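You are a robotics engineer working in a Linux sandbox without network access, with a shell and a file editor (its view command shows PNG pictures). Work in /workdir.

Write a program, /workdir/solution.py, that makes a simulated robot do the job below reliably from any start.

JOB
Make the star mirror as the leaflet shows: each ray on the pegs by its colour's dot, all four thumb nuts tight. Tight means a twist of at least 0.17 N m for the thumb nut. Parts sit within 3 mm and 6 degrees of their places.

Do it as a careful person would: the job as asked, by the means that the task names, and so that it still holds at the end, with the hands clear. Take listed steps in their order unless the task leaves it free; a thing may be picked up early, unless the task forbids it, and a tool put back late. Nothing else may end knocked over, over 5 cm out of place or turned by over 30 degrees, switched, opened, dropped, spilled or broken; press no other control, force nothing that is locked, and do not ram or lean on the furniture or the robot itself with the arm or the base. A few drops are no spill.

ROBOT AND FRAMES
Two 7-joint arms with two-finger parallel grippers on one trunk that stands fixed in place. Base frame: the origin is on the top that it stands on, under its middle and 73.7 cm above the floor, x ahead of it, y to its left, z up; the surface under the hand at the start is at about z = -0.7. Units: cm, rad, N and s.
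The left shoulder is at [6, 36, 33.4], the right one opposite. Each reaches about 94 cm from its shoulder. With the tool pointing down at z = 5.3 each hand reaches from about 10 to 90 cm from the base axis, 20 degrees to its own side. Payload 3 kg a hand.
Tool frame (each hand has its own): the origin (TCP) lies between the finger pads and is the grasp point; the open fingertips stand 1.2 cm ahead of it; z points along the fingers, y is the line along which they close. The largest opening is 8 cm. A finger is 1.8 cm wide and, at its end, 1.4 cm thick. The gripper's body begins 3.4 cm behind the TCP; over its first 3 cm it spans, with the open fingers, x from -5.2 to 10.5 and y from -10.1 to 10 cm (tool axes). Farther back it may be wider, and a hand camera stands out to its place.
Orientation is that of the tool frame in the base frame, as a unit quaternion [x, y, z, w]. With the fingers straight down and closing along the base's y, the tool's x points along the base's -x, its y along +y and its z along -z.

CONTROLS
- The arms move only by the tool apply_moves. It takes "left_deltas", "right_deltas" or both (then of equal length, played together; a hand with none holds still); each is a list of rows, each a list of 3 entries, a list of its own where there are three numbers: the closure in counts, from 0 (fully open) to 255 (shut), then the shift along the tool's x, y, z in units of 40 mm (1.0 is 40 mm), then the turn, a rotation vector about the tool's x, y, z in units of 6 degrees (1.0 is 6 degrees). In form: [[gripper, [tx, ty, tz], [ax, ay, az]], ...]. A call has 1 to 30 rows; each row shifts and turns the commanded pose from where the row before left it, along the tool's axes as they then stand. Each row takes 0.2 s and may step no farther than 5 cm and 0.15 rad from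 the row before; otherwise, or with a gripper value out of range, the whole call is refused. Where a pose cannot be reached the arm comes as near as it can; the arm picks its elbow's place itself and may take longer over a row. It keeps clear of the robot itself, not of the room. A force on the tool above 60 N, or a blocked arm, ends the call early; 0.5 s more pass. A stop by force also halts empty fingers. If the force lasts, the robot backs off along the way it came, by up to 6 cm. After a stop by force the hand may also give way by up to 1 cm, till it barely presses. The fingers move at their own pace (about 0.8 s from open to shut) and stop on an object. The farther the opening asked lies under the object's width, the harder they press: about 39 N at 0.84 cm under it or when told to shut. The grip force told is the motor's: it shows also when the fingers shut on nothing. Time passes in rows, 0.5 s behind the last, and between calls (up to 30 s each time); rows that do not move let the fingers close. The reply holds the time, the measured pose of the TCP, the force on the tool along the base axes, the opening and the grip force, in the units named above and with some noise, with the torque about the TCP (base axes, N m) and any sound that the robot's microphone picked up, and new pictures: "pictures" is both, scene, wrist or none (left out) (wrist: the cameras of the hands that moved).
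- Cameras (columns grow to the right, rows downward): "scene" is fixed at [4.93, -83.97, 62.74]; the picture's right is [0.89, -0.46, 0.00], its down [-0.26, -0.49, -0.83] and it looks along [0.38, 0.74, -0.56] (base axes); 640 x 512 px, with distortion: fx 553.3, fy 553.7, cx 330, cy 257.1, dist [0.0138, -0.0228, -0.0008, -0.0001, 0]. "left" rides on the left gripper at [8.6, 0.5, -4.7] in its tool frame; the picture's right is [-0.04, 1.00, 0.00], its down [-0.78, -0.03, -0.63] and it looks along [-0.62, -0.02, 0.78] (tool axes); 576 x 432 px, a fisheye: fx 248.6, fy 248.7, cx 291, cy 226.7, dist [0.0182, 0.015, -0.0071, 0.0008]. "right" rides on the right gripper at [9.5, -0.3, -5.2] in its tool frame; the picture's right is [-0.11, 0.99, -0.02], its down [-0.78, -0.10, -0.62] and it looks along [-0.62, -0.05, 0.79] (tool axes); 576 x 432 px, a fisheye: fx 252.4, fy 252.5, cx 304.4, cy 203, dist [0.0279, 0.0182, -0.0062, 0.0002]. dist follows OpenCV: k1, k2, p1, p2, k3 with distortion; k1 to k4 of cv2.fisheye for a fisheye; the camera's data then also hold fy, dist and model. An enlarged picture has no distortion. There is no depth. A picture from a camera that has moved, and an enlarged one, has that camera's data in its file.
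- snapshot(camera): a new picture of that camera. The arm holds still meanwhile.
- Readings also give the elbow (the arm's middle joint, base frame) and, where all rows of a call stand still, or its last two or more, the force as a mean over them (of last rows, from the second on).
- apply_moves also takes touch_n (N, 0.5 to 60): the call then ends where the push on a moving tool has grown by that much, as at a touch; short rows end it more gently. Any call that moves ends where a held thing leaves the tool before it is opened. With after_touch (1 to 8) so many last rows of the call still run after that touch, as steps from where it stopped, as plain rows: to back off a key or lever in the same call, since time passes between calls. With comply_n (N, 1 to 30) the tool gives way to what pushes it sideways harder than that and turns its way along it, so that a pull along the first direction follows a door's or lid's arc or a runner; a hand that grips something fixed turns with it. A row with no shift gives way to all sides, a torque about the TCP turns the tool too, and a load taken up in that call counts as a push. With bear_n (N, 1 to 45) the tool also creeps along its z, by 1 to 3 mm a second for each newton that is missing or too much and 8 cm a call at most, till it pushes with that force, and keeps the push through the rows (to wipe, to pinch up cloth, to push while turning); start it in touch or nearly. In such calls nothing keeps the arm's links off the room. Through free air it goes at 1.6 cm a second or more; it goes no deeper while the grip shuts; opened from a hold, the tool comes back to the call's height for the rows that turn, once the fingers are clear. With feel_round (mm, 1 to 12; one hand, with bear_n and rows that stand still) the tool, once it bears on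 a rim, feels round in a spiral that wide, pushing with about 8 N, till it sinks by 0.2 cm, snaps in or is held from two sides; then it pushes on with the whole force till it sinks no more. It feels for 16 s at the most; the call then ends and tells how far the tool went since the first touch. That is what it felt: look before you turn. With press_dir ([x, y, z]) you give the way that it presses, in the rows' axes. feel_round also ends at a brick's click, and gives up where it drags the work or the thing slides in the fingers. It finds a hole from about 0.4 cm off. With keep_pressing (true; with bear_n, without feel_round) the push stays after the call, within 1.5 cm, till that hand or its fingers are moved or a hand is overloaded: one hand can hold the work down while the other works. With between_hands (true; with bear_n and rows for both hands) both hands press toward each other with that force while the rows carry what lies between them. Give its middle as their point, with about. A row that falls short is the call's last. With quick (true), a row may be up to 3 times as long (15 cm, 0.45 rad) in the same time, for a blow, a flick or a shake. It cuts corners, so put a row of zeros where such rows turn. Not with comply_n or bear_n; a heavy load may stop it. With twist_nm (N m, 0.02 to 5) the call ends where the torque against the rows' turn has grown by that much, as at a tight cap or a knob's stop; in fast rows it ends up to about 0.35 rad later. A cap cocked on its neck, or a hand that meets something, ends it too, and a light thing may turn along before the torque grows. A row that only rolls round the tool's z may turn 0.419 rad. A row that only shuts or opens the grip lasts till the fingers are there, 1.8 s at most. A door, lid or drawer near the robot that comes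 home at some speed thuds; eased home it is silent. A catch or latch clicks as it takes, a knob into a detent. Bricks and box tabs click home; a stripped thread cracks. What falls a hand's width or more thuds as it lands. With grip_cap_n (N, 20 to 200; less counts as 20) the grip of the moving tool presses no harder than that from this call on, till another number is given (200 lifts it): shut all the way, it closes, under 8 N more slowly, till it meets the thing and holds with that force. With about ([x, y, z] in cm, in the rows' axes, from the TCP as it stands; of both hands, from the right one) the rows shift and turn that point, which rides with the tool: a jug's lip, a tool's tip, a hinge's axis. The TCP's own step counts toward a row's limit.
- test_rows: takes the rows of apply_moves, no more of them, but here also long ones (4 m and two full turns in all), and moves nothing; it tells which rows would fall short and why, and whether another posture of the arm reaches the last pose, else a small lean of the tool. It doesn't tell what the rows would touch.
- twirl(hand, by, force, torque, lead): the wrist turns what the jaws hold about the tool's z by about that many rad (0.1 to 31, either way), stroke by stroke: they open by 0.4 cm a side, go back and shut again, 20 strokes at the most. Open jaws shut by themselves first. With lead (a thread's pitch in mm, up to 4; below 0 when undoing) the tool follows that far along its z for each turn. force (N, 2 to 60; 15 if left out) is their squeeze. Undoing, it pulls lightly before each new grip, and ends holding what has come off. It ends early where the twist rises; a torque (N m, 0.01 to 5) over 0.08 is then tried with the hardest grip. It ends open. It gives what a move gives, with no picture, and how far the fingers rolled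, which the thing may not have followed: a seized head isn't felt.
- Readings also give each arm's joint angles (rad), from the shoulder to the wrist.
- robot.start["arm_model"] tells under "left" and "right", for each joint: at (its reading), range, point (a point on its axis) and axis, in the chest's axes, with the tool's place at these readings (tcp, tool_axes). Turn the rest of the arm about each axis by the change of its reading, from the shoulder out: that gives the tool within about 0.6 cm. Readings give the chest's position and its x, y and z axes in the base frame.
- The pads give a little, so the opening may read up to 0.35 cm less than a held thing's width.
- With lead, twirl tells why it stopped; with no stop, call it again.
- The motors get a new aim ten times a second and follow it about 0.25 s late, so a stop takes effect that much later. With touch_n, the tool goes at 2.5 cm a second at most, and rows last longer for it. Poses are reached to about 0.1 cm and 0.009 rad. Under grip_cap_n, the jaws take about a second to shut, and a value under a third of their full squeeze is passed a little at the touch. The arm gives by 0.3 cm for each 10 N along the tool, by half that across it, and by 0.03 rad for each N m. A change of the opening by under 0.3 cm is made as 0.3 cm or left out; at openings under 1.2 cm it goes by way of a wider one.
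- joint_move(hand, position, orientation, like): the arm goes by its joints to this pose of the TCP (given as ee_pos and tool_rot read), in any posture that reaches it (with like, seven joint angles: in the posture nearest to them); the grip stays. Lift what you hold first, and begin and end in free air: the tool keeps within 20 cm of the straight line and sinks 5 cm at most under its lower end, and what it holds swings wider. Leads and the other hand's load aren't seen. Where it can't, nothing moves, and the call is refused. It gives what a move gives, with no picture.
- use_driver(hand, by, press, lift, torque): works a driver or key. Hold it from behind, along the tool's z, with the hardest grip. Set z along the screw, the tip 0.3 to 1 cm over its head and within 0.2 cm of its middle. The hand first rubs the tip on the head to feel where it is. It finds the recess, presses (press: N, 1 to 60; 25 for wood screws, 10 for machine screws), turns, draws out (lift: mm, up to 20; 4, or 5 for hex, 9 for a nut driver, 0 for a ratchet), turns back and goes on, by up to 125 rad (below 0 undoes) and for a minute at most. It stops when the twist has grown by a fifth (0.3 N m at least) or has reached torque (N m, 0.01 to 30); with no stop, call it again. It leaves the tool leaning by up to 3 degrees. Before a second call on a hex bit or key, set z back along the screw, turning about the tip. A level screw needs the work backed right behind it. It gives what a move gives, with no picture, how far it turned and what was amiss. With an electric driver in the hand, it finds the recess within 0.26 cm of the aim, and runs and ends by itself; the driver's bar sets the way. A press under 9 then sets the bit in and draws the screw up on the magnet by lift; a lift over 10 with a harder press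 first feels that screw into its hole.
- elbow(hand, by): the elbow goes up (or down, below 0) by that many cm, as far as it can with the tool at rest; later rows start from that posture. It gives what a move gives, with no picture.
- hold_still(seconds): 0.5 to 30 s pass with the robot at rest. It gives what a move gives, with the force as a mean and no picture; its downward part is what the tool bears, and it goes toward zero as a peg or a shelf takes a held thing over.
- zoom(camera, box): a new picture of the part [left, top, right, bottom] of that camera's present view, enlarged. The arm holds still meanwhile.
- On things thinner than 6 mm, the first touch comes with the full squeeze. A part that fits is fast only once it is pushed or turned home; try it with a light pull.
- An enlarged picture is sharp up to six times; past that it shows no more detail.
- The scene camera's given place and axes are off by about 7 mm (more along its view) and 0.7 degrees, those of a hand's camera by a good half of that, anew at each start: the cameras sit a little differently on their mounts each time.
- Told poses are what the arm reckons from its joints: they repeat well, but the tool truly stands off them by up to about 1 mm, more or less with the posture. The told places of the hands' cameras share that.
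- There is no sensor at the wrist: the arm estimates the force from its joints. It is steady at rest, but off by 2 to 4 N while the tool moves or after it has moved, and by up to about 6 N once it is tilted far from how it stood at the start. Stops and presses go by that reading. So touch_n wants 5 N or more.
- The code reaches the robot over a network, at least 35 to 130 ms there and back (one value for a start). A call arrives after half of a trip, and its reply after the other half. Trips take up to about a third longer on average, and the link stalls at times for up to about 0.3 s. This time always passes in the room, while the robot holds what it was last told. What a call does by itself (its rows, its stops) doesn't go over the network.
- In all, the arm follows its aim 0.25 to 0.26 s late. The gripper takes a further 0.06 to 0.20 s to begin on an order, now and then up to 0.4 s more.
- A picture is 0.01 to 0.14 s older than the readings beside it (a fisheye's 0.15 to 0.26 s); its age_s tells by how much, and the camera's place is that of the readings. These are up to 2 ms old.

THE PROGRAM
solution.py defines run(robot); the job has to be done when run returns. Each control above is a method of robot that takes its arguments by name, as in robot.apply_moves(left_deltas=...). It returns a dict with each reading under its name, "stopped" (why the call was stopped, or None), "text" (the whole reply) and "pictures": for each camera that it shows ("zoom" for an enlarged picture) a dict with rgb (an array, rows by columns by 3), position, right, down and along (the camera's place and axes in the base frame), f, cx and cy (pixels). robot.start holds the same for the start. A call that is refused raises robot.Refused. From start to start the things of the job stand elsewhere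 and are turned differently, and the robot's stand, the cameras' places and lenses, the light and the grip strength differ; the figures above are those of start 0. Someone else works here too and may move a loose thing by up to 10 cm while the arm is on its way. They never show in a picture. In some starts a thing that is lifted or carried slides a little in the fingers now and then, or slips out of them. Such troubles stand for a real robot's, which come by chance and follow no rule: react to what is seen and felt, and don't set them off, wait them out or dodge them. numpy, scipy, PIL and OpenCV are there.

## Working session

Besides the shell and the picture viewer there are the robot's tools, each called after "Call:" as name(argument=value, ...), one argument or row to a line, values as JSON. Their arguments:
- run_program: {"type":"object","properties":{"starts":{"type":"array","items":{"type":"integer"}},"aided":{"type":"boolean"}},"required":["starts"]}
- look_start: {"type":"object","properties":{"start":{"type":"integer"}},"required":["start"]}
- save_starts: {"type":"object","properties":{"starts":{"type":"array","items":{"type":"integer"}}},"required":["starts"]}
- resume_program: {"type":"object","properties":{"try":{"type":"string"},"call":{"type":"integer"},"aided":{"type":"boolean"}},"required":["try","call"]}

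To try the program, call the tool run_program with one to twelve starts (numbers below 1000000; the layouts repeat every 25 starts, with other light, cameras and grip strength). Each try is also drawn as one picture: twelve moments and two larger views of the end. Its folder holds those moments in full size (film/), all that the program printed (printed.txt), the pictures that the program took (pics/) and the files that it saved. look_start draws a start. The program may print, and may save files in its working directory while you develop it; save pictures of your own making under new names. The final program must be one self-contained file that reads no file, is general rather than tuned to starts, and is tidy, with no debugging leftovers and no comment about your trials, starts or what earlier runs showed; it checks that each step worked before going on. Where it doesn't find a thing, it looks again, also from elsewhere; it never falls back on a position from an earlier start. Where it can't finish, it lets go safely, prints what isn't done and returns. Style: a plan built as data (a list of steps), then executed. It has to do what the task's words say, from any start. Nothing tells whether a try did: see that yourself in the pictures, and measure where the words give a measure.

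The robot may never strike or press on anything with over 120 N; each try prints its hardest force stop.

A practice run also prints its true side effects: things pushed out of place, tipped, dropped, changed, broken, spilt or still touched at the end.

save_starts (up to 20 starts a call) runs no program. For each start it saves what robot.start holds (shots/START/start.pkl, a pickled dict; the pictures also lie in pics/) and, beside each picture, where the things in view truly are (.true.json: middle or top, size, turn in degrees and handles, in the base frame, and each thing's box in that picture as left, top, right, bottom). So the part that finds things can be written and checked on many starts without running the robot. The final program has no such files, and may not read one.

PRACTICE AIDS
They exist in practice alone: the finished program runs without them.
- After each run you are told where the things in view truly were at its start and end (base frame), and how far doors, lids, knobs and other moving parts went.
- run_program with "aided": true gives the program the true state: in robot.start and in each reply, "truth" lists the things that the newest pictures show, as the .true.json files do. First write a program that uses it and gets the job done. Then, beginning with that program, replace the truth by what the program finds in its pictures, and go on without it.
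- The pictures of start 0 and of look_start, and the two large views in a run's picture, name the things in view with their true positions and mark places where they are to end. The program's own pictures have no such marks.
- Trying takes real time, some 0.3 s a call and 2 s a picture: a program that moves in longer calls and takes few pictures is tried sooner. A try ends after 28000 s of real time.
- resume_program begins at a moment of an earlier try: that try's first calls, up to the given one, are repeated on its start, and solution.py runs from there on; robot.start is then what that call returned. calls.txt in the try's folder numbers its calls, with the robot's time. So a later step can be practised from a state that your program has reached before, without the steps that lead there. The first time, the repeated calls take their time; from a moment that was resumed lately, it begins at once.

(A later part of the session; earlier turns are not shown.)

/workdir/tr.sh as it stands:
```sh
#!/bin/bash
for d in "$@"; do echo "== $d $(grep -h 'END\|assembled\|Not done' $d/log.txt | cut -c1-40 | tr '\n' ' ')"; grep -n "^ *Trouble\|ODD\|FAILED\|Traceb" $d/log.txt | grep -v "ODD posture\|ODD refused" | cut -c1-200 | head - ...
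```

```bash
cd /workdir && ./tr.sh runs/038*; grep -n "Trouble" runs/038_start17/log.txt | head -3; n=$(grep -n "Trouble" runs/038_start17/log.txt | head -1 | cut -d: -f1); sed -n "$((n-25)),$((n+60))p" runs/038_start17/log.txt | cut -c1-260; cat runs/035_start12/printed.txt
```

```text
== runs/038_start12 The star mirror is assembled and its fou END 2278.2901673316956 1147.1 
== runs/038_start13 The star mirror is assembled and its fou END 2196.341201066971 1149.3 
252:Trouble: the hanger strap is not on its seat
327:Trouble: the hanger strap is not on its seat
== runs/038_start17 Not done: END 624.6583516597748 504.3 
85:Trouble: stopped (right hand): the held thing left the tool; the commanded pose is now the measured one
111:Trouble: stopped in row 1 (left hand): the held thing left the tool; the commanded pose is now the measured one
139:Trouble: stopped (right hand): the held thing left the tool; the commanded pose is now the measured one
164:Trouble: a finger met something beside the pink ray
189:Trouble: the fingers did not close on the pink ray
214:Trouble: the fingers did not close on the pink ray
239:Trouble: the fingers did not close on the pink ray
263:Trouble: a finger met something beside the pink ray
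288:Trouble: the fingers did not close on the pink ray
312:Trouble: the fingers did not close on the pink ray
83:  !! insert Trouble('stopped (right hand): the held thing left the tool; the commanded pose is now the measured one')
84: !! fit Trouble('stopped (right hand): the held thing left the tool; the commanded pose is now the measured one')
85:Trouble: stopped (right hand): the held thing left the tool; the commanded pose is now the measured one
 survey  [pink ray] @97 #117
 choose  pink ray<41.57 23.10 1.30 y-166.2 t0.0> pink ray at 22.5 -> {left pink ray<41.57 23.10 1.30 y-166.2 t0.0> <0.24 0.00 0.96 y-0.0 t0.0>}
 pick  {left pink ray<41.57 23.10 1.30 y-166.2 t0.0> <0.24 0.00 0.96 y-0.0 t0.0>} @97 #117
  locate #122 pink ray <41.57 23.10 1.30 y-166.2 t0.0> -> S0.86<41.53 23.24 1.52 y-166.2 t0.2> d [ 0.01 -0.15  0.22  0.06 -0.21 -0.07] 0.1s
  locate #125 pink ray <41.53 23.24 1.53 y-166.2 t0.0> -> S0.86<41.53 23.27 1.54 y-166.2 t0.0> d [-0.01 -0.02  0.01 -0.02 -0.03  0.02] 0.1s
  closed 1.17 46.90 [1.3 1.8 2.5] <41.32 23.26 2.51 y-166.2 t0.3> [ 0.73 -0.23  0.67  0.09]
 insert  {left pink ray<41.53 23.27 1.54 y-166.2 t0.0> <0.24 0.00 0.96 y-0.0 t0.0>} pink ray at 22.5 @143 #129
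  locate #131 pink ray <41.52 23.29 7.51 y-166.2 t0.3> -> S0.82<41.51 23.30 7.48 y-166.3 t0.3> d [ 0.01 -0.01 -0.02  0.17  0.26 -0.06] 0.1s
  board #134 0.75 [-0.    0.02 -0.09 -0.02] 
  locate #137 pink ray <43.21 -1.05 3.84 y31.4 t0.2> -> S0.86<43.18 -1.02 3.82 y31.3 t0.4> d [-0.    0.04 -0.02  0.29 -0.04 -0.06] 0.1s
 board #145 0.75 [ 0.01  0.01  0.06 -0.02] 
  locate #146 pink ray <43.24 -1.04 1.55 y31.2 t0.0> -> S0.83<43.26 -1.03 1.59 y31.0 t0.5> d [ 0.03 -0.    0.04  0.27 -0.39 -0.16] 0.1s
  offsets [ 0.01  0.01 -0.02]
 confirm  left pink ray<43.24 -1.04 1.55 y31.2 t0.0> pink ray at 22.5 -> True
fit  pink ray at 112.5 @160 #146
 survey  [pink ray] @160 #146
 choose  pink ray<26.35 11.79 1.30 y14.9 t0.0> pink ray at 112.5 -> {right pink ray<26.35 11.79 1.30 y14.9 t0.0> <0.24 0.00 0.96 y180.0 t0.0>}
 pick  {right pink ray<26.35 11.79 1.30 y14.9 t0.0> <0.24 0.00 0.96 y180.0 t0.0>} @166 #148
  locate #153 pink ray <26.35 11.79 1.30 y14.9 t0.0> -> S0.83<26.40 11.99 1.59 y15.1 t0.1> d [ 0.1   0.18  0.3  -0.04  0.04  0.24] 0.1s
  locate #156 pink ray <26.40 11.99 1.59 y15.1 t0.0> -> S0.88<26.39 11.97 1.58 y15.1 t0.3> d [-0.01 -0.01 -0.01 -0.25  0.09 -0.  ] 0.1s
  closed 1.17 47.20 [0.8 0.2 2.2] <26.65 12.03 2.53 y-164.6 t0.1> [ 1.12  0.04 -0.06  0.94]
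 insert  {right pink ray<26.39 11.97 1.58 y15.1 t0.0> <0.24 0.00 0.96 y180.0 t0.0>} pink ray at 112.5 @182 #160
  locate #162 pink ray <26.36 11.95 7.52 y15.4 t0.1> -> S0.83<26.30 11.98 7.59 y15.1 t0.6> d [-0.05  0.04  0.07 -0.49 -0.02 -0.29] 0.1s
  ODD posture [ 0.93  0.28  0.04  2.48 -0.04  0.39 -0.76] [ 0.92  0.25  0.02  2.51 -0.01  0.38 -1.17]
    #163 joint_move stopped (right hand): the held thing left the tool; the commanded pose is now the measured one  <32.49 3.56 8.53 y-78.4 t0.1>
  !! insert Trouble('stopped (right hand): the held thing left the tool; the commanded pose is now the measured one')
 !! fit Trouble('stopped (right hand): the held thing left the tool; the commanded pose is now the measured one')
Trouble: stopped (right hand): the held thing left the tool; the commanded pose is now the measured one
recover  [pink ray at 22.5] @186 #163
 survey  [pink ray teal ray hanger strap clamp ring mirror] @188 #165
  locate #173 pink ray <32.14 3.47 0.81 y92.9 t0.0> -> S0.81<31.94 3.68 1.47 y93.2 t8.4> d [ 0.22  0.19  0.65 -4.28  7.14  0.56] 0.1s
 survey  [thumb nut] @195 #173
 fit  pink ray at 22.5 @195 #173
  survey  [pink ray] @195 #173
  board #177 0.93 [ 0.   -0.02  0.02  0.05] 
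   locate #178 pink ray <43.26 -1.05 1.62 y31.1 t0.0> -> S0.85<43.30 -1.01 1.63 y31.1 t0.3> d [ 0.05  0.01  0.01 -0.28  0.13  0.04] 0.1s
   offsets [ 0.06  0.01 -0.01]
  confirm  right pink ray<43.26 -1.05 1.62 y31.1 t0.0> pink ray at 22.5 -> True
fit  pink ray at 112.5 @200 #178
 survey  [pink ray] @200 #178
 choose  pink ray<31.94 3.68 1.47 y93.2 t8.4> pink ray at 112.5 -> {left pink ray<31.94 3.68 1.47 y93.2 t8.4> <0.24 0.00 0.96 y-0.0 t0.0>}
 pick  {left pink ray<31.94 3.68 1.47 y93.2 t8.4> <0.24 0.00 0.96 y-0.0 t0.0>} @204 #180
  locate #184 pink ray <31.94 3.68 1.47 y93.2 t8.4> -> S0.83<31.97 3.80 1.55 y93.2 t8.0> d [ 0.1  -0.04  0.1   0.46 -0.18 -0.01] 0.1s
  locate #187 pink ray <31.97 3.80 1.55 y93.2 t8.0> -> S0.84<31.96 3.78 1.58 y93.2 t8.1> d [-0.02  0.01  0.03 -0.12  0.12  0.02] 0.1s
    #189 apply_moves stopped in row 9 (left hand): the force on the tool changed by as much as was asked; the commanded p  <31.90 4.15 2.79 y93.4 t7.8>
  closed 1.17 47.50 [0.6 1.  0.5] <31.89 4.15 2.79 y93.3 t8.1> [ 0.85  0.04  0.05 -0.67]
 insert  {left pink ray<31.96 3.78 1.58 y93.2 t8.1> <0.24 0.00 0.96 y-0.0 t0.0>} pink ray at 112.5 @218 #191
  locate #193 pink ray <31.66 4.18 7.78 y93.3 t8.1> -> S0.87<31.70 4.14 7.49 y93.2 t8.3> d [-0.   -0.02 -0.29  0.36  0.48 -0.08] 0.1s
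  board #196 0.73 [ 0.02 -0.02 -0.02 -0.17] 
  locate #199 pink ray <33.62 1.33 3.90 y121.1 t0.0> -> S0.87<33.78 1.09 3.79 y121.1 t2.7> d [-0.3  -0.01 -0.12 -0.5   2.64  0.02] 0.1s
    #200 apply_moves stopped in row 1 (left hand): the held thing left the tool; the commanded pose is now the measured o  <33.41 1.66 5.30 y121.2 t2.2>
  !! insert Trouble('stopped in row 1 (left hand): the held thing left the tool; the commanded pose is now the measured one')
 !! fit Trouble('stopped in row 1 (left hand): the held thing left the tool; the commanded pose is now the measured one')
Trouble: stopped in row 1 (left hand): the held thing left the tool; the commanded pose is now the measured one
recover  [pink ray at 22.5] @225 #200
 survey  [pink ray teal ray hanger strap clamp ring mirror] @227 #202
  locate #209 pink ray <33.91 1.01 0.81 y124.4 t0.0> -> S0.80<33.60 1.22 1.54 y121.0 t0.2> d [ 0.35  0.14  0.73 -0.09 -0.18 -3.4 ] 0.2s
 survey  [thumb nut] @234 #209
 fit  pink ray at 22.5 @234 #209
  survey  [pink ray] @234 #209
  board #214 0.95 [-0.   -0.    0.04  0.11] 
   locate #215 pink ray <43.33 -1.04 1.65 y31.0 t0.0> -> S0.84<43.33 -1.03 1.66 y31.1 t0.3> d [ 0.    0.01  0.01 -0.31  0.12  0.05] 0.1s
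   offsets [0.07 0.01 0.  ]
  confirm  right pink ray<43.33 -1.04 1.65 y31.0 t0.0> pink ray at 22.5 -> True
fit  pink ray at 112.5 @240 #215
 survey  [pink ray] @240 #215
  locate #216 pink ray <33.60 1.22 1.54 y121.0 t0.0> -> S0.88<33.66 1.33 1.69 y120.9 t0.5> d [ 0.07 -0.11  0.15 -0.29  0.44 -0.07] 0.1s
  offsets [0.06 0.02 0.02]
 confirm  right pink ray<33.60 1.22 1.54 y121.0 t0.0> pink ray at 112.5 -> True
fit  pink ray at 202.5 @240 #216
 survey  [pink ray] @240 #216
 choose  pink ray<27.85 20.69 1.28 y-176.7 t0.0> pink ray at 202.5 -> {right pink ray<27.85 20.69 1.28 y-176.7 t0.0> <0.24 0.00 0.96 y-0.0 t0.0>}
 pick  {right pink ray<27.85 20.69 1.28 y-176.7 t0.0> <0.24 0.00 0.96 y-0.0 t0.0>} @244 #218
  locate #223 pink ray <27.85 20.69 1.28 y-176.7 t0.0> -> S0.87<27.88 20.85 1.59 y-176.8 t0.1> d [-0.03 -0.15  0.31 -0.05 -0.12 -0.07] 0.1s
  locate #226 pink ray <27.88 20.85 1.59 y-176.8 t0.0> -> S0.88<27.87 20.84 1.59 y-176.8 t0.1> d [ 0.    0.    0.   -0.08 -0.04 -0.  ] 0.1s
  closed 1.17 46.40 [ 0.2 -0.4  2.9] <27.63 20.80 2.57 y-176.7 t0.0> [ 1.14  0.06 -0.08  1.2 ]
 insert  {right pink ray<27.87 20.84 1.60 y-176.8 t0.0> <0.24 0.00 0.96 y-0.0 t0.0>} pink ray at 202.5 @259 #230
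  locate #232 pink ray <27.84 20.79 7.56 y-176.7 t0.0> -> S0.86<27.86 20.85 7.52 y-176.8 t0.1> d [-0.02 -0.06 -0.04 -0.1  -0.05 -0.08] 0.1s
    #233 joint_move stopped (right hand): the held thing left the tool; the commanded pose is now the measured one  <31.53 -6.44 8.76 y-150.7 t0.3>
  !! insert Trouble('stopped (right hand): the held thing left the tool; the commanded pose is now the measured one')
 !! fit Trouble('stopped (right hand): the held thing left the tool; the commanded pose is now the measured one')
Trouble: stopped (right hand): the held thing left the tool; the commanded pose is now the measured one
recover  [pink ray at 22.5 pink ray at 112.5] @262 #233
 survey  [pink ray teal ray hanger strap clamp ring mirror] @264 #235
  locate #242 pink ray <29.99 -8.20 2.06 y-149.4 t0.0> -> S0.87<30.03 -7.87 1.49 y-150.1 t0.2> d [-0.21 -0.27 -0.57 -0.19  0.02 -0.69] 0.1s
 survey  [thumb nut] @270 #242
The star mirror is assembled and its four nuts are tight.
```

View /workdir/runs/038_start17/film.png

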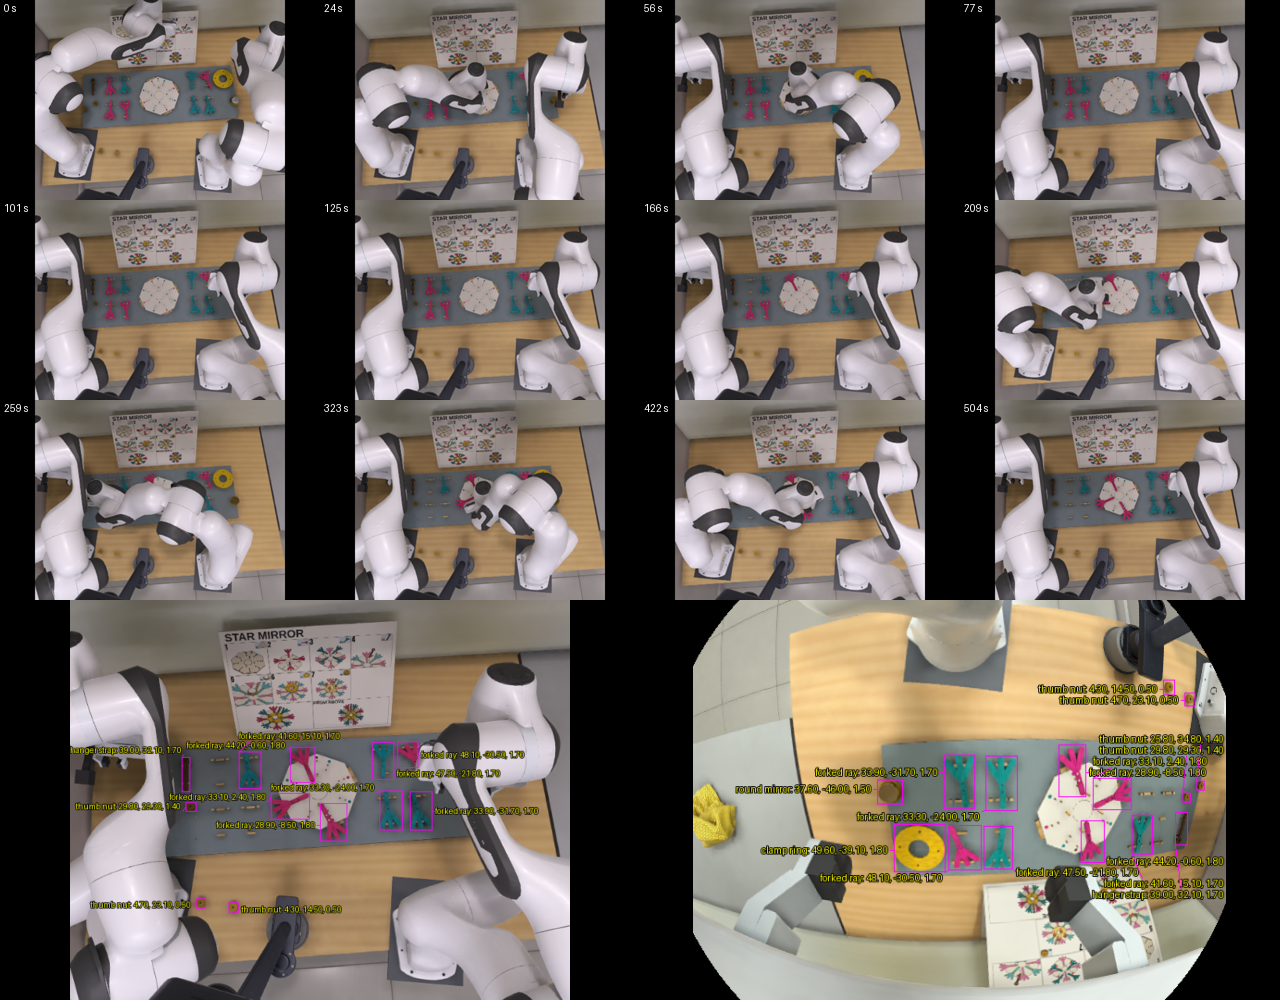

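```bash
cd /workdir && sed -n '143,315p' runs/038_start17/log.txt | grep -v "survey\|confirm\|^   offsets\|^ fit \|board #\|^   locate\|!!" | cut -c1-220; cat src/e_kit.py
```

```text
fit  pink ray at 202.5 @276 #248
 choose  pink ray<30.03 -7.87 1.49 y-150.1 t0.0> pink ray at 202.5 -> {right pink ray<30.03 -7.87 1.49 y-150.1 t0.0> <0.24 0.00 0.96 y-0.0 t0.0>}
 pick  {right pink ray<30.03 -7.87 1.49 y-150.1 t0.0> <0.24 0.00 0.96 y-0.0 t0.0>} @281 #250
  locate #254 pink ray <30.03 -7.87 1.49 y-150.1 t0.0> -> S0.84<30.03 -7.97 1.68 y-150.0 t0.2> d [ 0.05  0.09  0.2   0.08 -0.14  0.02] 0.1s
  locate #258 pink ray <30.03 -7.97 1.69 y-150.0 t0.0> -> S0.89<30.02 -7.99 1.67 y-150.0 t0.1> d [ 0.02  0.01 -0.01  0.06 -0.05  0.01] 0.1s
    #260 apply_moves stopped in row 6 (right hand): the force on the tool changed by as much as was asked; the commanded   <29.85 -8.16 3.52 y-150.3 t0.2>
Trouble: a finger met something beside the pink ray
recover  [pink ray at 22.5 pink ray at 112.5] @292 #260
fit  pink ray at 202.5 @303 #269
 choose  pink ray<30.02 -7.99 1.67 y-150.0 t0.0> pink ray at 202.5 -> {right pink ray<30.02 -7.99 1.67 y-150.0 t0.0> <-1.76 0.00 1.01 y-0.0 t0.0>}
 pick  {right pink ray<30.02 -7.99 1.67 y-150.0 t0.0> <-1.76 0.00 1.01 y-0.0 t0.0>} @307 #271
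  locate #275 pink ray <30.02 -7.99 1.67 y-150.0 t0.0> -> S0.90<30.02 -7.96 1.66 y-150.1 t0.3> d [-0.01 -0.03 -0.01  0.31 -0.16 -0.06] 0.1s
  locate #278 pink ray <30.02 -7.96 1.67 y-150.1 t0.0> -> S0.85<30.00 -7.98 1.67 y-150.1 t0.1> d [ 0.03  0.02  0.    0.08 -0.1   0.02] 0.1s
    #280 apply_moves stopped in row 8 (right hand): the force on the tool changed by as much as was asked; the commanded   <31.50 -7.15 2.83 y-150.3 t0.2>
  closed 1.54 46.60 [ 0.5 -2.7  1.9] <31.54 -7.21 2.85 y-150.5 t0.3> [ 0.85 -0.    0.03  0.31]
Trouble: the fingers did not close on the pink ray
recover  [pink ray at 22.5 pink ray at 112.5] @323 #281
fit  pink ray at 202.5 @334 #291
 choose  pink ray<30.00 -7.98 1.67 y-150.1 t0.0> pink ray at 202.5 -> {right pink ray<30.00 -7.98 1.67 y-150.1 t0.0> <0.24 0.00 0.96 y180.0 t0.0>}
 pick  {right pink ray<30.00 -7.98 1.67 y-150.1 t0.0> <0.24 0.00 0.96 y180.0 t0.0>} @340 #294
  locate #298 pink ray <30.00 -7.98 1.67 y-150.1 t0.0> -> S0.82<29.95 -7.93 1.62 y-150.1 t0.2> d [ 0.02 -0.07 -0.05 -0.22  0.11 -0.05] 0.1s
  locate #301 pink ray <29.95 -7.93 1.62 y-150.1 t0.0> -> S0.83<29.95 -7.94 1.63 y-150.1 t0.2> d [-0.    0.01  0.01 -0.19  0.16  0.05] 0.1s
    #303 apply_moves stopped in row 9 (right hand): the force on the tool changed by as much as was asked; the commanded   <29.80 -8.03 2.86 y29.7 t0.1>
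  closed 1.54 47.10 [ 1.9 -2.5  1.9] <29.85 -8.18 2.85 y29.8 t0.0> [ 0.85  0.01 -0.02 -2.78]
Trouble: the fingers did not close on the pink ray
recover  [pink ray at 22.5 pink ray at 112.5] @359 #304
fit  pink ray at 202.5 @374 #315
 choose  pink ray<29.95 -7.94 1.63 y-150.1 t0.0> pink ray at 202.5 -> {right pink ray<29.95 -7.94 1.63 y-150.1 t0.0> <-1.76 0.00 1.01 y180.0 t0.0>}
 pick  {right pink ray<29.95 -7.94 1.63 y-150.1 t0.0> <-1.76 0.00 1.01 y180.0 t0.0>} @378 #317
  locate #321 pink ray <29.95 -7.94 1.63 y-150.1 t0.0> -> S0.80<29.89 -7.90 1.60 y-149.5 t0.3> d [ 0.03 -0.06 -0.03 -0.3   0.08  0.62] 0.1s
  locate #324 pink ray <29.89 -7.90 1.60 y-149.5 t0.0> -> S0.80<29.91 -7.94 1.66 y-149.4 t0.2> d [ 0.    0.03  0.06 -0.1   0.17  0.02] 0.4s
    #326 apply_moves stopped in row 8 (right hand): the force on the tool changed by as much as was asked; the commanded   <31.43 -7.04 2.83 y30.4 t0.3>
  closed 1.54 47.60 [ 2.6 -3.6  2.9] <31.52 -7.21 2.86 y30.1 t0.3> [ 0.8   0.03 -0.08 -2.76]
Trouble: the fingers did not close on the pink ray
recover  [pink ray at 22.5 pink ray at 112.5] @398 #327
fit  pink ray at 202.5 @412 #337
 choose  pink ray<29.91 -7.94 1.66 y-149.4 t0.0> pink ray at 202.5 -> {left pink ray<29.91 -7.94 1.66 y-149.4 t0.0> <0.24 0.00 0.96 y180.0 t0.0>}
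 pick  {left pink ray<29.91 -7.94 1.66 y-149.4 t0.0> <0.24 0.00 0.96 y180.0 t0.0>} @416 #339
  locate #343 pink ray <29.91 -7.94 1.66 y-149.4 t0.0> -> S0.82<29.87 -7.96 1.51 y-150.2 t0.1> d [ 0.04  0.01 -0.14 -0.11 -0.05 -0.73] 0.1s
  locate #346 pink ray <29.87 -7.96 1.51 y-150.2 t0.0> -> S0.85<29.87 -7.96 1.55 y-150.2 t0.2> d [-0.   -0.    0.03 -0.21  0.08  0.01] 0.1s
    #348 apply_moves stopped in row 9 (left hand): the force on the tool changed by as much as was asked; the commanded p  <29.63 -8.10 2.82 y30.0 t0.2>
Trouble: a finger met something beside the pink ray
recover  [pink ray at 22.5 pink ray at 112.5] @429 #348
fit  pink ray at 202.5 @441 #357
 choose  pink ray<29.87 -7.96 1.54 y-150.2 t0.0> pink ray at 202.5 -> {left pink ray<29.87 -7.96 1.54 y-150.2 t0.0> <-1.76 0.00 1.01 y180.0 t0.0>}
 pick  {left pink ray<29.87 -7.96 1.54 y-150.2 t0.0> <-1.76 0.00 1.01 y180.0 t0.0>} @445 #359
  locate #362 pink ray <29.87 -7.96 1.54 y-150.2 t0.0> -> S0.80<29.84 -7.95 1.52 y-150.2 t0.2> d [ 0.02 -0.03 -0.03 -0.17 -0.1   0.01] 1.2s
  locate #367 pink ray <29.84 -7.95 1.52 y-150.2 t0.0> -> S0.83<29.84 -7.95 1.55 y-150.2 t0.3> d [-0.01 -0.01  0.03 -0.27  0.09 -0.03] 0.1s
    #369 apply_moves stopped in row 8 (left hand): the force on the tool changed by as much as was asked; the commanded p  <31.35 -7.12 2.80 y30.1 t0.2>
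  closed 1.54 46.70 [ 5.3 -4.2  1.1] <31.45 -7.26 2.91 y29.8 t0.2> [ 0.92  0.1  -0.16 -1.47]
Trouble: the fingers did not close on the pink ray
recover  [pink ray at 22.5 pink ray at 112.5] @464 #370
fit  pink ray at 202.5 @476 #379
 choose  pink ray<29.84 -7.95 1.54 y-150.2 t0.0> pink ray at 202.5 -> {left pink ray<29.84 -7.95 1.54 y-150.2 t0.0> <0.24 0.00 0.96 y-0.0 t0.0>}
 pick  {left pink ray<29.84 -7.95 1.54 y-150.2 t0.0> <0.24 0.00 0.96 y-0.0 t0.0>} @480 #381
  locate #385 pink ray <29.84 -7.95 1.54 y-150.2 t0.0> -> S0.85<29.97 -7.89 1.60 y-150.3 t0.4> d [-0.13  0.01  0.05  0.3  -0.24 -0.09] 0.1s
  locate #388 pink ray <29.97 -7.89 1.60 y-150.3 t0.0> -> S0.85<29.93 -7.90 1.61 y-150.2 t0.2> d [ 0.04 -0.01  0.01  0.11 -0.12  0.03] 0.1s
  closed 1.54 47.50 [ 2.3 -3.5  5.3] <29.82 -8.18 2.86 y-150.5 t0.3> [ 1.02  0.04 -0.08  1.66]
Trouble: the fingers did not close on the pink ray
Not done:
  fit the pink ray at 202.5 degrees from the brown dot
  fit the pink ray at 292.5 degrees from the brown dot
# ---------------------------------------------------------------- the kit
# Nominal sizes; the kit's true scale is measured on the backboard.

STUD_CIRCLE, STUD_HEIGHT, PEG_HEIGHT = 4.4, 2.1, 0.9
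RAY_SEAT, STRAP_PEG, RAY_DOT, STRAP_DOT = 7.4, 9.0, 9.5, 10.2
PLY, RING_HEIGHT, MIRROR_HEIGHT, NUT_HEIGHT, BOARD_HEIGHT = 0.38, 0.6, 1.62, 1.3, 0.9
ROUND = 3600
RAY_ANGLES = (np.arange(8) + 0.5) * np.pi / 4
STUD_ANGLES = np.arange(4) * np.pi / 2


def board_shape():
    """The backboard's face is at height 0 and its x axis points at the brown dot."""
    dots = joined(disc(0.395, (STRAP_DOT, 0)), *[disc(0.44, p) for p in polar(RAY_DOT, RAY_ANGLES)])
    return Shape((-11.5, -11.5), (11.5, 11.5), [(-BOARD_HEIGHT, 0, polygon(8, 11.368))],
                 [dots, without(disc(2.708), disc(2.585))], spacing=0.22)


def studs_shape():
    return Shape((-5, -5), (5, 5), [(0, STUD_HEIGHT, joined(*[disc(0.3, p) for p in polar(STUD_CIRCLE, STUD_ANGLES)]))])


def ray_shape():
    """The origin is between the two holes and the fork points along x."""
    stem = stick((-3.84, 0), (6.15, 0), 0.666)
    fork = joined(*[stick((1.3, 0), (5.59, y), 0.666) for y in (-2.468, 2.468)])
    return Shape((-4.6, -3.25), (6.9, 3.25),
                 [(0, PLY / 2, without(stem, disc(0.25, (-0.8, 0)), disc(0.25, (0.8, 0)))),
                  (PLY / 2, PLY, joined(without(stem, beyond(-1.45, 1)), without(fork, beyond(1.45, -1))))])


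def strap_shape():
    """The origin is at the middle hole and the eye points along x."""
    body = joined(stick((-4.646, 0), (3.9, 0), 0.554), disc(1.2, (3.9, 0)))
    return Shape((-5.3, -1.3), (5.2, 1.3),
                 [(0, PLY, without(body, disc(0.595, (3.9, 0)), disc(0.25), disc(0.295, (-4.6, 0))))])


def ring_shape():
    holes = [disc(0.3, p) for p in polar(STUD_CIRCLE, STUD_ANGLES)]
    return Shape((-5.9, -5.9), (5.9, 5.9), [(0, RING_HEIGHT, without(disc(5.8), disc(2.395), *holes))])


def mirror_shape():
    return Shape((-2.8, -2.8), (2.8, 2.8),
                 [(0, PLY, disc(2.7)), (PLY, MIRROR_HEIGHT, disc(2.1)), (PLY, 1.3, disc(2.3))], [disc(2.04)], traced=1)


def nut_shape():
    return Shape((-1.3, -1.3), (1.3, 1.3),
                 [(0.4, NUT_HEIGHT, without(polygon(12, 1.252), disc(0.281))), (0, 0.45, disc(0.6))],
                 spacing=0.07, traced=1, glancing=0.35)


@dataclass
class Grip:
    """A way to hold a part, in the part's frame."""
    place: tuple            # between the fingertips
    yaw: float
    width: float
    highest: float          # the fingertips hold the part up to this height
    cost: float = 0.0

    def tool(self, scale, lean=0.0):
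        """The tool's pose that brings the lowest edge of the fingertips to the place."""
        sine, cosine = abs(np.sin(lean)), np.cos(lean)
        back, up = max(0, TIP * sine - FINGER_WIDTH / 2 * cosine), TIP * cosine + FINGER_WIDTH / 2 * sine
        return pointing_down(np.multiply(self.place, scale) + polar(back, self.yaw, up), self.yaw, lean)


def both_ways(place, yaw, *rest):
    return [Grip(place, yaw + turn, *rest) for turn in (0, np.pi)]


@dataclass(eq=False)
class Kind:
    name: str
    colour: str
    shape: Shape
    folds: int              # how many times it looks the same in a full turn
    grips: list = ()
    caught: float = 0.0     # within this height over its seat, the pegs or studs are through its holes
    count: int = 1
    glossy: bool = False    # glare may hide its colour
    tipping: float = 0.0    # it may be set down on its rim, tilted by this share of the hand's lean

    def scaled(self, by):
        return replace(self, shape=self.shape.scaled(by))


def make_kit():
    ray = ray_shape()
    ray_grips = both_ways((0.25, 0, -0.25), 0, 1.33, 0.06) + both_ways((-1.85, 0, -0.2), 0, 1.33, 0.18, 2)
    strap_grips = both_ways((-0.5, 0, -0.2), 0, 1.11, 0.18)
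    ring_grips = both_ways(polar(4.0, np.pi / 4, 0.05), -np.pi / 4, 3.55, 0.3)
    kinds = [Kind("backboard", "white", board_shape(), 8),
             Kind("pink ray", "pink", ray, 1, ray_grips, 0.55, count=4),
             Kind("teal ray", "teal", ray, 1, ray_grips, 0.55, count=4),
             Kind("hanger strap", "brown", strap_shape(), 1, strap_grips, 0.55),
             Kind("clamp ring", "yellow", ring_shape(), 4, ring_grips, 1.5),
             Kind("mirror", "yellow", mirror_shape(), ROUND, [Grip((0, 0, 0.55), 0, 4.6, 1.0)], 0.25,
                  glossy=True, tipping=0.25),
             Kind("thumb nut", "yellow", nut_shape(), 12, [Grip((0, 0, 0.55), np.pi / 12, 2.42, 1.05)], 1.0,
                  count=4, glossy=True)]
    return {kind.name: kind for kind in kinds}
```

```bash
cd /workdir && sed -n '244,254p;318,330p' runs/038_start13/log.txt | cut -c1-200; grep -n "hanger strap" runs/038_start13/log.txt | cut -c1-200 | grep -v survey | head -50;  grep -n -B1 "confirm.*hanger strap" runs/038_start13/log.txt | grep offs
```

```text
  offsets [ 0.07  0.01 -0.03]
 confirm  left teal ray<35.37 5.29 1.25 y-53.1 t0.0> teal ray at 337.5 -> True
check  hanger strap at 0 @446 #394
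 survey  [hanger strap] @446 #394
  locate #395 hanger strap <38.46 6.58 1.27 y-30.3 t0.0> -> S0.90<38.40 6.61 1.40 y-30.2 t1.7> d [-0.06 -0.    0.13  1.48  0.88  0.11] 0.1s
  offsets [0.08 0.03 0.28]
 confirm  left hanger strap<38.46 6.58 1.27 y-30.3 t0.0> hanger strap at 0 -> False
 !! check Trouble('the hanger strap is not on its seat')
Trouble: the hanger strap is not on its seat
recover  [pink ray at 22.5 pink ray at 112.5 pink ray at 202.5 pink ray at 292.5 teal ray at 67.5 teal ray at 157.5 teal ray at 247.5 teal ray at 337.5] @446 #395
 survey  [pink ray teal ray hanger strap clamp ring mirror] @446 #395
   locate #437 mirror <31.23 10.81 1.26 y-175.6 t0.0> -> S0.95<31.23 10.83 1.30 y-175.6 t0.2> d [ 0.01 -0.02  0.04  0.02  0.16 -0.  ] 0.1s
   offsets [0.09 0.   0.04]
  confirm  left mirror<31.23 10.81 1.26 y-175.6 t0.0> mirror -> True
check  hanger strap at 0 @484 #437
 survey  [hanger strap] @484 #437
  locate #438 hanger strap <38.50 6.48 1.24 y-30.2 t0.0> -> S0.90<38.43 6.51 1.39 y-30.2 t1.5> d [-0.07 -0.    0.15  1.28  0.69  0.06] 0.1s
  offsets [0.02 0.04 0.25]
 confirm  left hanger strap<38.50 6.48 1.24 y-30.2 t0.0> hanger strap at 0 -> False
 !! check Trouble('the hanger strap is not on its seat')
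Trouble: the hanger strap is not on its seat
recover  [pink ray at 22.5 pink ray at 112.5 pink ray at 202.5 pink ray at 292.5 teal ray at 67.5 teal ray at 157.5 teal ray at 247.5 teal ray at 337.5] @484 #438
 survey  [pink ray teal ray hanger strap clamp ring mirror] @484 #438
 survey  [thumb nut] @484 #438
37: locate #81 hanger strap <55.83 37.24 0.42 y-30.7 t0.0> -> S0.92<55.44 37.34 1.16 y-30.7 t0.1> d [-0.39 -0.12  0.74 -0.05  0.03  0.05] 0.1s
175:fit  hanger strap at 0 @370 #324
177: choose  hanger strap<55.44 37.34 1.16 y-30.7 t0.0> hanger strap at 0 -> {left hanger strap<55.44 37.34 1.16 y-30.7 t0.0> <-0.46 0.00 1.01 y180.0 t0.0>}
178: pick  {left hanger strap<55.44 37.34 1.16 y-30.7 t0.0> <-0.46 0.00 1.01 y180.0 t0.0>} @373 #325
179:  locate #329 hanger strap <55.44 37.34 1.16 y-30.7 t0.0> -> S0.92<55.42 37.38 1.16 y-30.7 t0.5> d [-0.03  0.03 -0.   -0.5   0.02 -0.  ] 0.1s
180:  locate #332 hanger strap <55.42 37.38 1.16 y-30.7 t0.0> -> S0.92<55.45 37.39 1.14 y-30.7 t0.1> d [ 0.02  0.02 -0.02 -0.01 -0.07 -0.01] 0.1s
182: insert  {left hanger strap<55.45 37.39 1.14 y-30.7 t0.0> <-0.46 0.00 1.01 y180.0 t0.0>} hanger strap at 0 @385 #336
183:  locate #338 hanger strap <55.42 37.36 7.21 y-30.7 t0.0> -> S0.89<55.44 37.36 7.10 y-30.7 t0.2> d [ 0.02  0.01 -0.11  0.09 -0.12  0.07] 0.1s
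185:  locate #344 hanger strap <38.41 6.50 3.57 y-30.7 t0.0> -> S0.94<38.42 6.52 3.59 y-30.7 t0.1> d [ 0.    0.02  0.02  0.06 -0.14  0.01] 0.1s
187:  locate #351 hanger strap <38.43 6.53 1.25 y-30.5 t0.0> -> S0.90<38.41 6.60 1.25 y-30.3 t0.6> d [-0.06  0.05  0.01 -0.6   0.05  0.19] 0.1s
189: confirm  left hanger strap<38.43 6.53 1.25 y-30.5 t0.0> hanger strap at 0 -> True
246:check  hanger strap at 0 @446 #394
248:  locate #395 hanger strap <38.46 6.58 1.27 y-30.3 t0.0> -> S0.90<38.40 6.61 1.40 y-30.2 t1.7> d [-0.06 -0.    0.13  1.48  0.88  0.11] 0.1s
250: confirm  left hanger strap<38.46 6.58 1.27 y-30.3 t0.0> hanger strap at 0 -> False
251: !! check Trouble('the hanger strap is not on its seat')
252:Trouble: the hanger strap is not on its seat
296: fit  hanger strap at 0 @446 #403
298:   locate #404 hanger strap <38.40 6.61 1.40 y-30.2 t1.7> -> S0.90<38.40 6.61 1.40 y-30.2 t1.8> d [-0.   -0.    0.    0.01  0.03  0.  ] 0.1s
300:  confirm  left hanger strap<38.40 6.61 1.40 y-30.2 t1.7> hanger strap at 0 -> False
301:  choose  hanger strap<38.40 6.61 1.40 y-30.2 t1.8> hanger strap at 0 -> {left hanger strap<38.40 6.61 1.40 y-30.2 t1.8> <-0.46 0.00 1.15 y180.0 t10.0>}
302:  pick  {left hanger strap<38.40 6.61 1.40 y-30.2 t1.8> <-0.46 0.00 1.15 y180.0 t10.0>} @451 #405
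303:   locate #409 hanger strap <38.40 6.61 1.40 y-30.2 t1.8> -> S0.90<38.44 6.58 1.21 y-30.3 t0.2> d [ 0.05 -0.   -0.19 -1.59 -1.08 -0.12] 0.1s
304:   locate #412 hanger strap <38.44 6.58 1.21 y-30.3 t0.0> -> S0.89<38.43 6.57 1.21 y-30.4 t0.1> d [-0.   -0.02 -0.01  0.02 -0.05 -0.01] 0.1s
307:  insert  {left hanger strap<38.43 6.57 1.21 y-30.4 t0.0> <-0.46 0.00 1.15 y180.0 t10.0>} hanger strap at 0 @464 #416
308:   locate #418 hanger strap <38.84 6.33 7.44 y-30.4 t0.0> -> S0.92<38.80 6.30 7.19 y-30.4 t0.3> d [-0.02 -0.04 -0.25 -0.12 -0.23 -0.04] 0.1s
310:   locate #424 hanger strap <38.46 6.50 3.63 y-30.4 t0.2> -> S0.93<38.46 6.56 3.64 y-30.4 t0.2> d [-0.03  0.05  0.02  0.04 -0.1   0.03] 0.1s
312:   locate #431 hanger strap <38.40 6.52 1.26 y-30.6 t0.0> -> S0.91<38.48 6.47 1.24 y-30.3 t0.7> d [ 0.1   0.   -0.02 -0.67 -0.08  0.32] 0.1s
314:  confirm  left hanger strap<38.40 6.52 1.26 y-30.6 t0.0> hanger strap at 0 -> True
321:check  hanger strap at 0 @484 #437
323:  locate #438 hanger strap <38.50 6.48 1.24 y-30.2 t0.0> -> S0.90<38.43 6.51 1.39 y-30.2 t1.5> d [-0.07 -0.    0.15  1.28  0.69  0.06] 0.1s
325: confirm  left hanger strap<38.50 6.48 1.24 y-30.2 t0.0> hanger strap at 0 -> False
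326: !! check Trouble('the hanger strap is not on its seat')
327:Trouble: the hanger strap is not on its seat
371: fit  hanger strap at 0 @484 #446
373:   locate #447 hanger strap <38.43 6.51 1.39 y-30.2 t1.5> -> S0.90<38.43 6.51 1.37 y-30.2 t1.5> d [ 0.   -0.   -0.01 -0.03  0.05  0.  ] 0.1s
375:  confirm  left hanger strap<38.43 6.51 1.39 y-30.2 t1.5> hanger strap at 0 -> True
381:check  hanger strap at 0 @484 #448
383:  locate #449 hanger strap <38.43 6.51 1.37 y-30.2 t1.5> -> S0.90<38.43 6.51 1.37 y-30.2 t1.4> d [ 0.   -0.   -0.    0.01 -0.04 -0.  ] 0.1s
385: confirm  left hanger strap<38.43 6.51 1.37 y-30.2 t1.5> hanger strap at 0 -> True
610:check  hanger strap at 0 @1142 #963
612:  locate #964 hanger strap <38.38 6.34 1.37 y-31.6 t1.4> -> S0.91<38.41 6.38 1.35 y-31.4 t1.2> d [ 0.    0.05 -0.02 -0.3   0.04  0.26] 0.1s
614: confirm  left hanger strap<38.38 6.34 1.37 y-31.6 t1.4> hanger strap at 0 -> True
188-  offsets [0.05 0.02 0.  ]
249-  offsets [0.08 0.03 0.28]
299-   offsets [0.08 0.03 0.29]
313-   offsets [ 0.07  0.03 -0.02]
324-  offsets [0.02 0.04 0.25]
374-   offsets [0.02 0.04 0.24]
384-  offsets [0.01 0.04 0.24]
613-  offsets [0.06 0.06 0.09]
```

```bash
cd /workdir && grep -c "left the tool" runs/*/printed.txt runs/*/log.txt | grep -v ":0"; python3 - <<'E'
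import glob,re,numpy as np,collections
D=collections.defaultdict(list)
for f in sorted(glob.glob('runs/0[23]*/log.txt')):
    L=open(f).read().split('\n')
    for a,b in zip(L,L[1:]):
        m=re.search(r'offsets \[(.*)\]',a); k=re.search(r'confirm +\w+ ([a-z ]+)<',b)
        if m and k:
            v=list(map(float,m.group(1).split()))
            if len(v)==3 and v[0]<.5: D[k.group(1).split()[-1]].append(v+[int(f[5:8])*1000+int(f.split('start')[1].split('/')[0])])
np.set_printoptions(suppress=True,precision=2,linewidth=200)
for k,v in D.items():
    v=np.array(v); print(k,len(v)); print(np.percentile(v[:,:3],(50,95,99,100),axis=0).T)
    if k!='nut': print(v[(v[:,2]>.18)|(v[:,0]>.2)].tolist())
E
```

```text
runs/035_start14/printed.txt:1
runs/032_start101/log.txt:9
runs/032_start102/log.txt:18
runs/032_start104/log.txt:16
runs/032_start136/log.txt:6
runs/038_start17/log.txt:12
nut 195
[[0.01 0.03 0.05 0.06]
 [0.04 0.3  0.32 0.33]
 [0.37 0.56 0.59 0.6 ]]
ray 724
[[ 0.05  0.09  0.1   0.46]
 [ 0.03  0.14  0.25  3.05]
 [-0.03  0.01  0.04  0.94]]
[[0.46, 3.05, 0.94, 32136.0], [0.04, 0.0, 0.9, 32136.0], [0.05, 0.0, 0.9, 32136.0], [0.06, 0.0, 0.81, 32136.0], [0.08, 0.01, 0.77, 32136.0], [0.03, 0.03, 0.79, 32136.0]]
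strap 90
[[ 0.04  0.1   0.11  0.12]
 [ 0.02  0.06  0.07  0.1 ]
 [-0.03  0.18  0.28  0.29]]
[[0.08, 0.03, 0.28, 38013.0], [0.08, 0.03, 0.29, 38013.0], [0.02, 0.04, 0.25, 38013.0], [0.02, 0.04, 0.24, 38013.0], [0.01, 0.04, 0.24, 38013.0]]
mirror 80
[[0.05 0.13 0.28 0.28]
 [0.   0.   0.   0.  ]
 [0.01 0.12 0.13 0.14]]
[[0.26, 0.0, 0.03, 34211.0], [0.28, 0.0, 0.0, 34211.0], [0.28, 0.0, 0.04, 34211.0], [0.28, 0.0, 0.0, 34211.0]]
ring 24
[[ 0.06  0.08  0.1   0.11]
 [ 0.01  0.05  0.07  0.08]
 [-0.01  0.02  0.03  0.03]]
[]
```

```bash
cd /workdir && cat src/d_shape.py; grep -n "PEG_HEIGHT" src/*.py
```

```text
# ---------------------------------------------------------------- shapes

def disc(radius, centre=(0, 0)):
    return lambda p: norm(p - centre[:2]) - radius


def stick(start, end, radius):
    start, run = np.array(start, float), np.subtract(end, start)
    return lambda p: norm(p - start - np.clip((p - start) @ run / (run @ run), 0, 1)[..., None] * run) - radius


def polygon(sides, radius):
    """A regular polygon with a corner on the x axis."""
    pitch = 2 * np.pi / sides
    return lambda p: (norm(p) * np.cos(np.arctan2(p[..., 1], p[..., 0]) % pitch - pitch / 2)
                      - radius * np.cos(pitch / 2))


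def beyond(x, side):
    return lambda p: side * (x - p[..., 0])


def joined(*outlines):
    return lambda p: np.minimum.reduce([outline(p) for outline in outlines])


def without(outline, *cuts):
    return lambda p: np.maximum.reduce([outline(p)] + [-cut(p) for cut in cuts])


def trace(outline, low, high, spacing):
    """Points on an outline (a signed distance function) and their outward normals."""
    def slope(p):
        return unit(np.stack([outline(p + d) - outline(p - d) for d in 1e-4 * np.eye(2)], -1))

    axes = [np.arange(a - spacing, b + spacing, spacing) for a, b in zip(low, high)]
    points = np.stack(np.meshgrid(*axes), -1).reshape(-1, 2)
    points = points[np.abs(outline(points)) < spacing / 2]
    points -= outline(points)[:, None] * slope(points)
    normals = slope(points)
    along = 0.03 * normals[:, ::-1] * (1, -1)
    smooth = np.abs([outline(points + along), outline(points - along)]).max(0) < 0.005
    return points[smooth], normals[smooth]


def box_span(starts, ways, low, high):
    """Where rays enter and leave a box."""
    ways = np.where(np.abs(ways) < 1e-9, 1e-9, ways)
    a, b = (low - starts) / ways, (high - starts) / ways
    return np.maximum(np.minimum(a, b).max(-1), 0), np.maximum(a, b).min(-1)


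class Shape:
    """A solid made of flat layers (bottom, top, outline), with marks (outlines) on its top.

    Only the first traced layers have edges. A side seen flatter than glancing (rad) just mirrors the ground.
    """

    def __init__(self, low, high, layers, marks=(), spacing=0.12, traced=None, glancing=-1.0):
        self.glancing = glancing
        self.low = np.array([*low, min(layer[0] for layer in layers)])
        self.high = np.array([*high, max(layer[1] for layer in layers)])
        self.cell = max(self.high[0] - self.low[0], 3) / 1100
        grid = np.stack(np.meshgrid(*[np.arange(a, b + self.cell, self.cell) for a, b in zip(low, high)],
                                    indexing="ij"), -1)
        self.under, self.over = np.full(grid.shape[:2], np.inf), np.full(grid.shape[:2], -np.inf)
        for bottom, top, outline in layers:
            inside = outline(grid) < 0
            self.under[inside] = np.minimum(self.under[inside], bottom)
            self.over[inside] = np.maximum(self.over[inside], top)
        edges = []
        for bottom, top, outline in layers[:traced]:
            points, normals = (np.pad(x, ((0, 0), (0, 1))) for x in trace(outline, low, high, spacing))
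            for z, side in ((top, 1), (bottom, -1)):
                at, across = points + z * UP, 0.025 * (normals - side * UP)
                sharp = ~self.holds(at + across) & ~self.holds(at - across)
                edges.append(np.c_[at, normals, np.full((len(at), 2), (side, 0))][sharp])
        for outline in marks:
            points, normals = (np.pad(x, ((0, 0), (0, 1))) for x in trace(outline, low, high, spacing))
            edges.append(np.c_[points + self.high[2] * UP, normals, np.ones((len(points), 2))])
        edges = np.concatenate(edges)
        self.points, self.normals, self.sides, self.marked = edges[:, :3], edges[:, 3:6], edges[:, 6], edges[:, 7] > 0

    def scaled(self, by):
        other = copy.copy(self)
        for name in ("low", "high", "cell", "under", "over", "points"):
            setattr(other, name, getattr(self, name) * by)
        return other

    @property
    def middle(self):
        return (self.low + self.high) / 2

    @property
    def radius(self):
        return (self.high[0] - self.low[0]) / 2

    def cells(self, points):
        index = np.rint((points[..., :2] - self.low[:2]) / self.cell).astype(int)
        return tuple(np.moveaxis(np.clip(index, 0, np.array(self.over.shape) - 1), -1, 0))

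    def holds(self, points):
        cells = self.cells(points)
        return (self.under[cells] < points[..., 2]) & (points[..., 2] < self.over[cells])

    def stops(self, starts, ways, length=np.inf):
        """Which rays run into the solid."""
        enter, leave = box_span(starts, ways, self.low, self.high)
        leave = np.minimum(leave, length)
        hit = enter < leave
        steps = enter[hit, None] + (leave - enter)[hit, None] * np.linspace(0.05, 1, 24) ** 1.5
        hit[hit] = self.holds(starts[hit, None] + steps[..., None] * ways[hit, None]).any(1)
        return hit

    def face(self):
        """Points spread over the upper side."""
        i, j = (60 * k for k in np.nonzero(self.over[::60, ::60] > -np.inf))
        return np.c_[self.low[0] + i * self.cell, self.low[1] + j * self.cell, self.over[i, j] + 0.01]

    def facing(self, eye):
        """The edge points that an eye sees, their normals, points just outside them, and their fades.

        A fade is 1 where the solid's colour ends at the edge, -1 where it begins, else 0.
        """
        beside = self.points + 1.5 * self.cell * (self.normals + self.sides[:, None] * UP)
        ways = eye - beside
        clear = ~self.stops(beside, ways) & ((self.sides > 0) | ((unit(ways) * self.normals).sum(1) > self.glancing))
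        rim = ((ways * self.normals).sum(1) > 0) != (ways[:, 2] * self.sides > 0)
        rim &= ~self.stops(beside, -ways)
        return self.points[clear], self.normals[clear], beside[clear], np.where(self.marked, -1, rim)[clear]


src/e_kit.py:4:STUD_CIRCLE, STUD_HEIGHT, PEG_HEIGHT = 4.4, 2.1, 0.9
```

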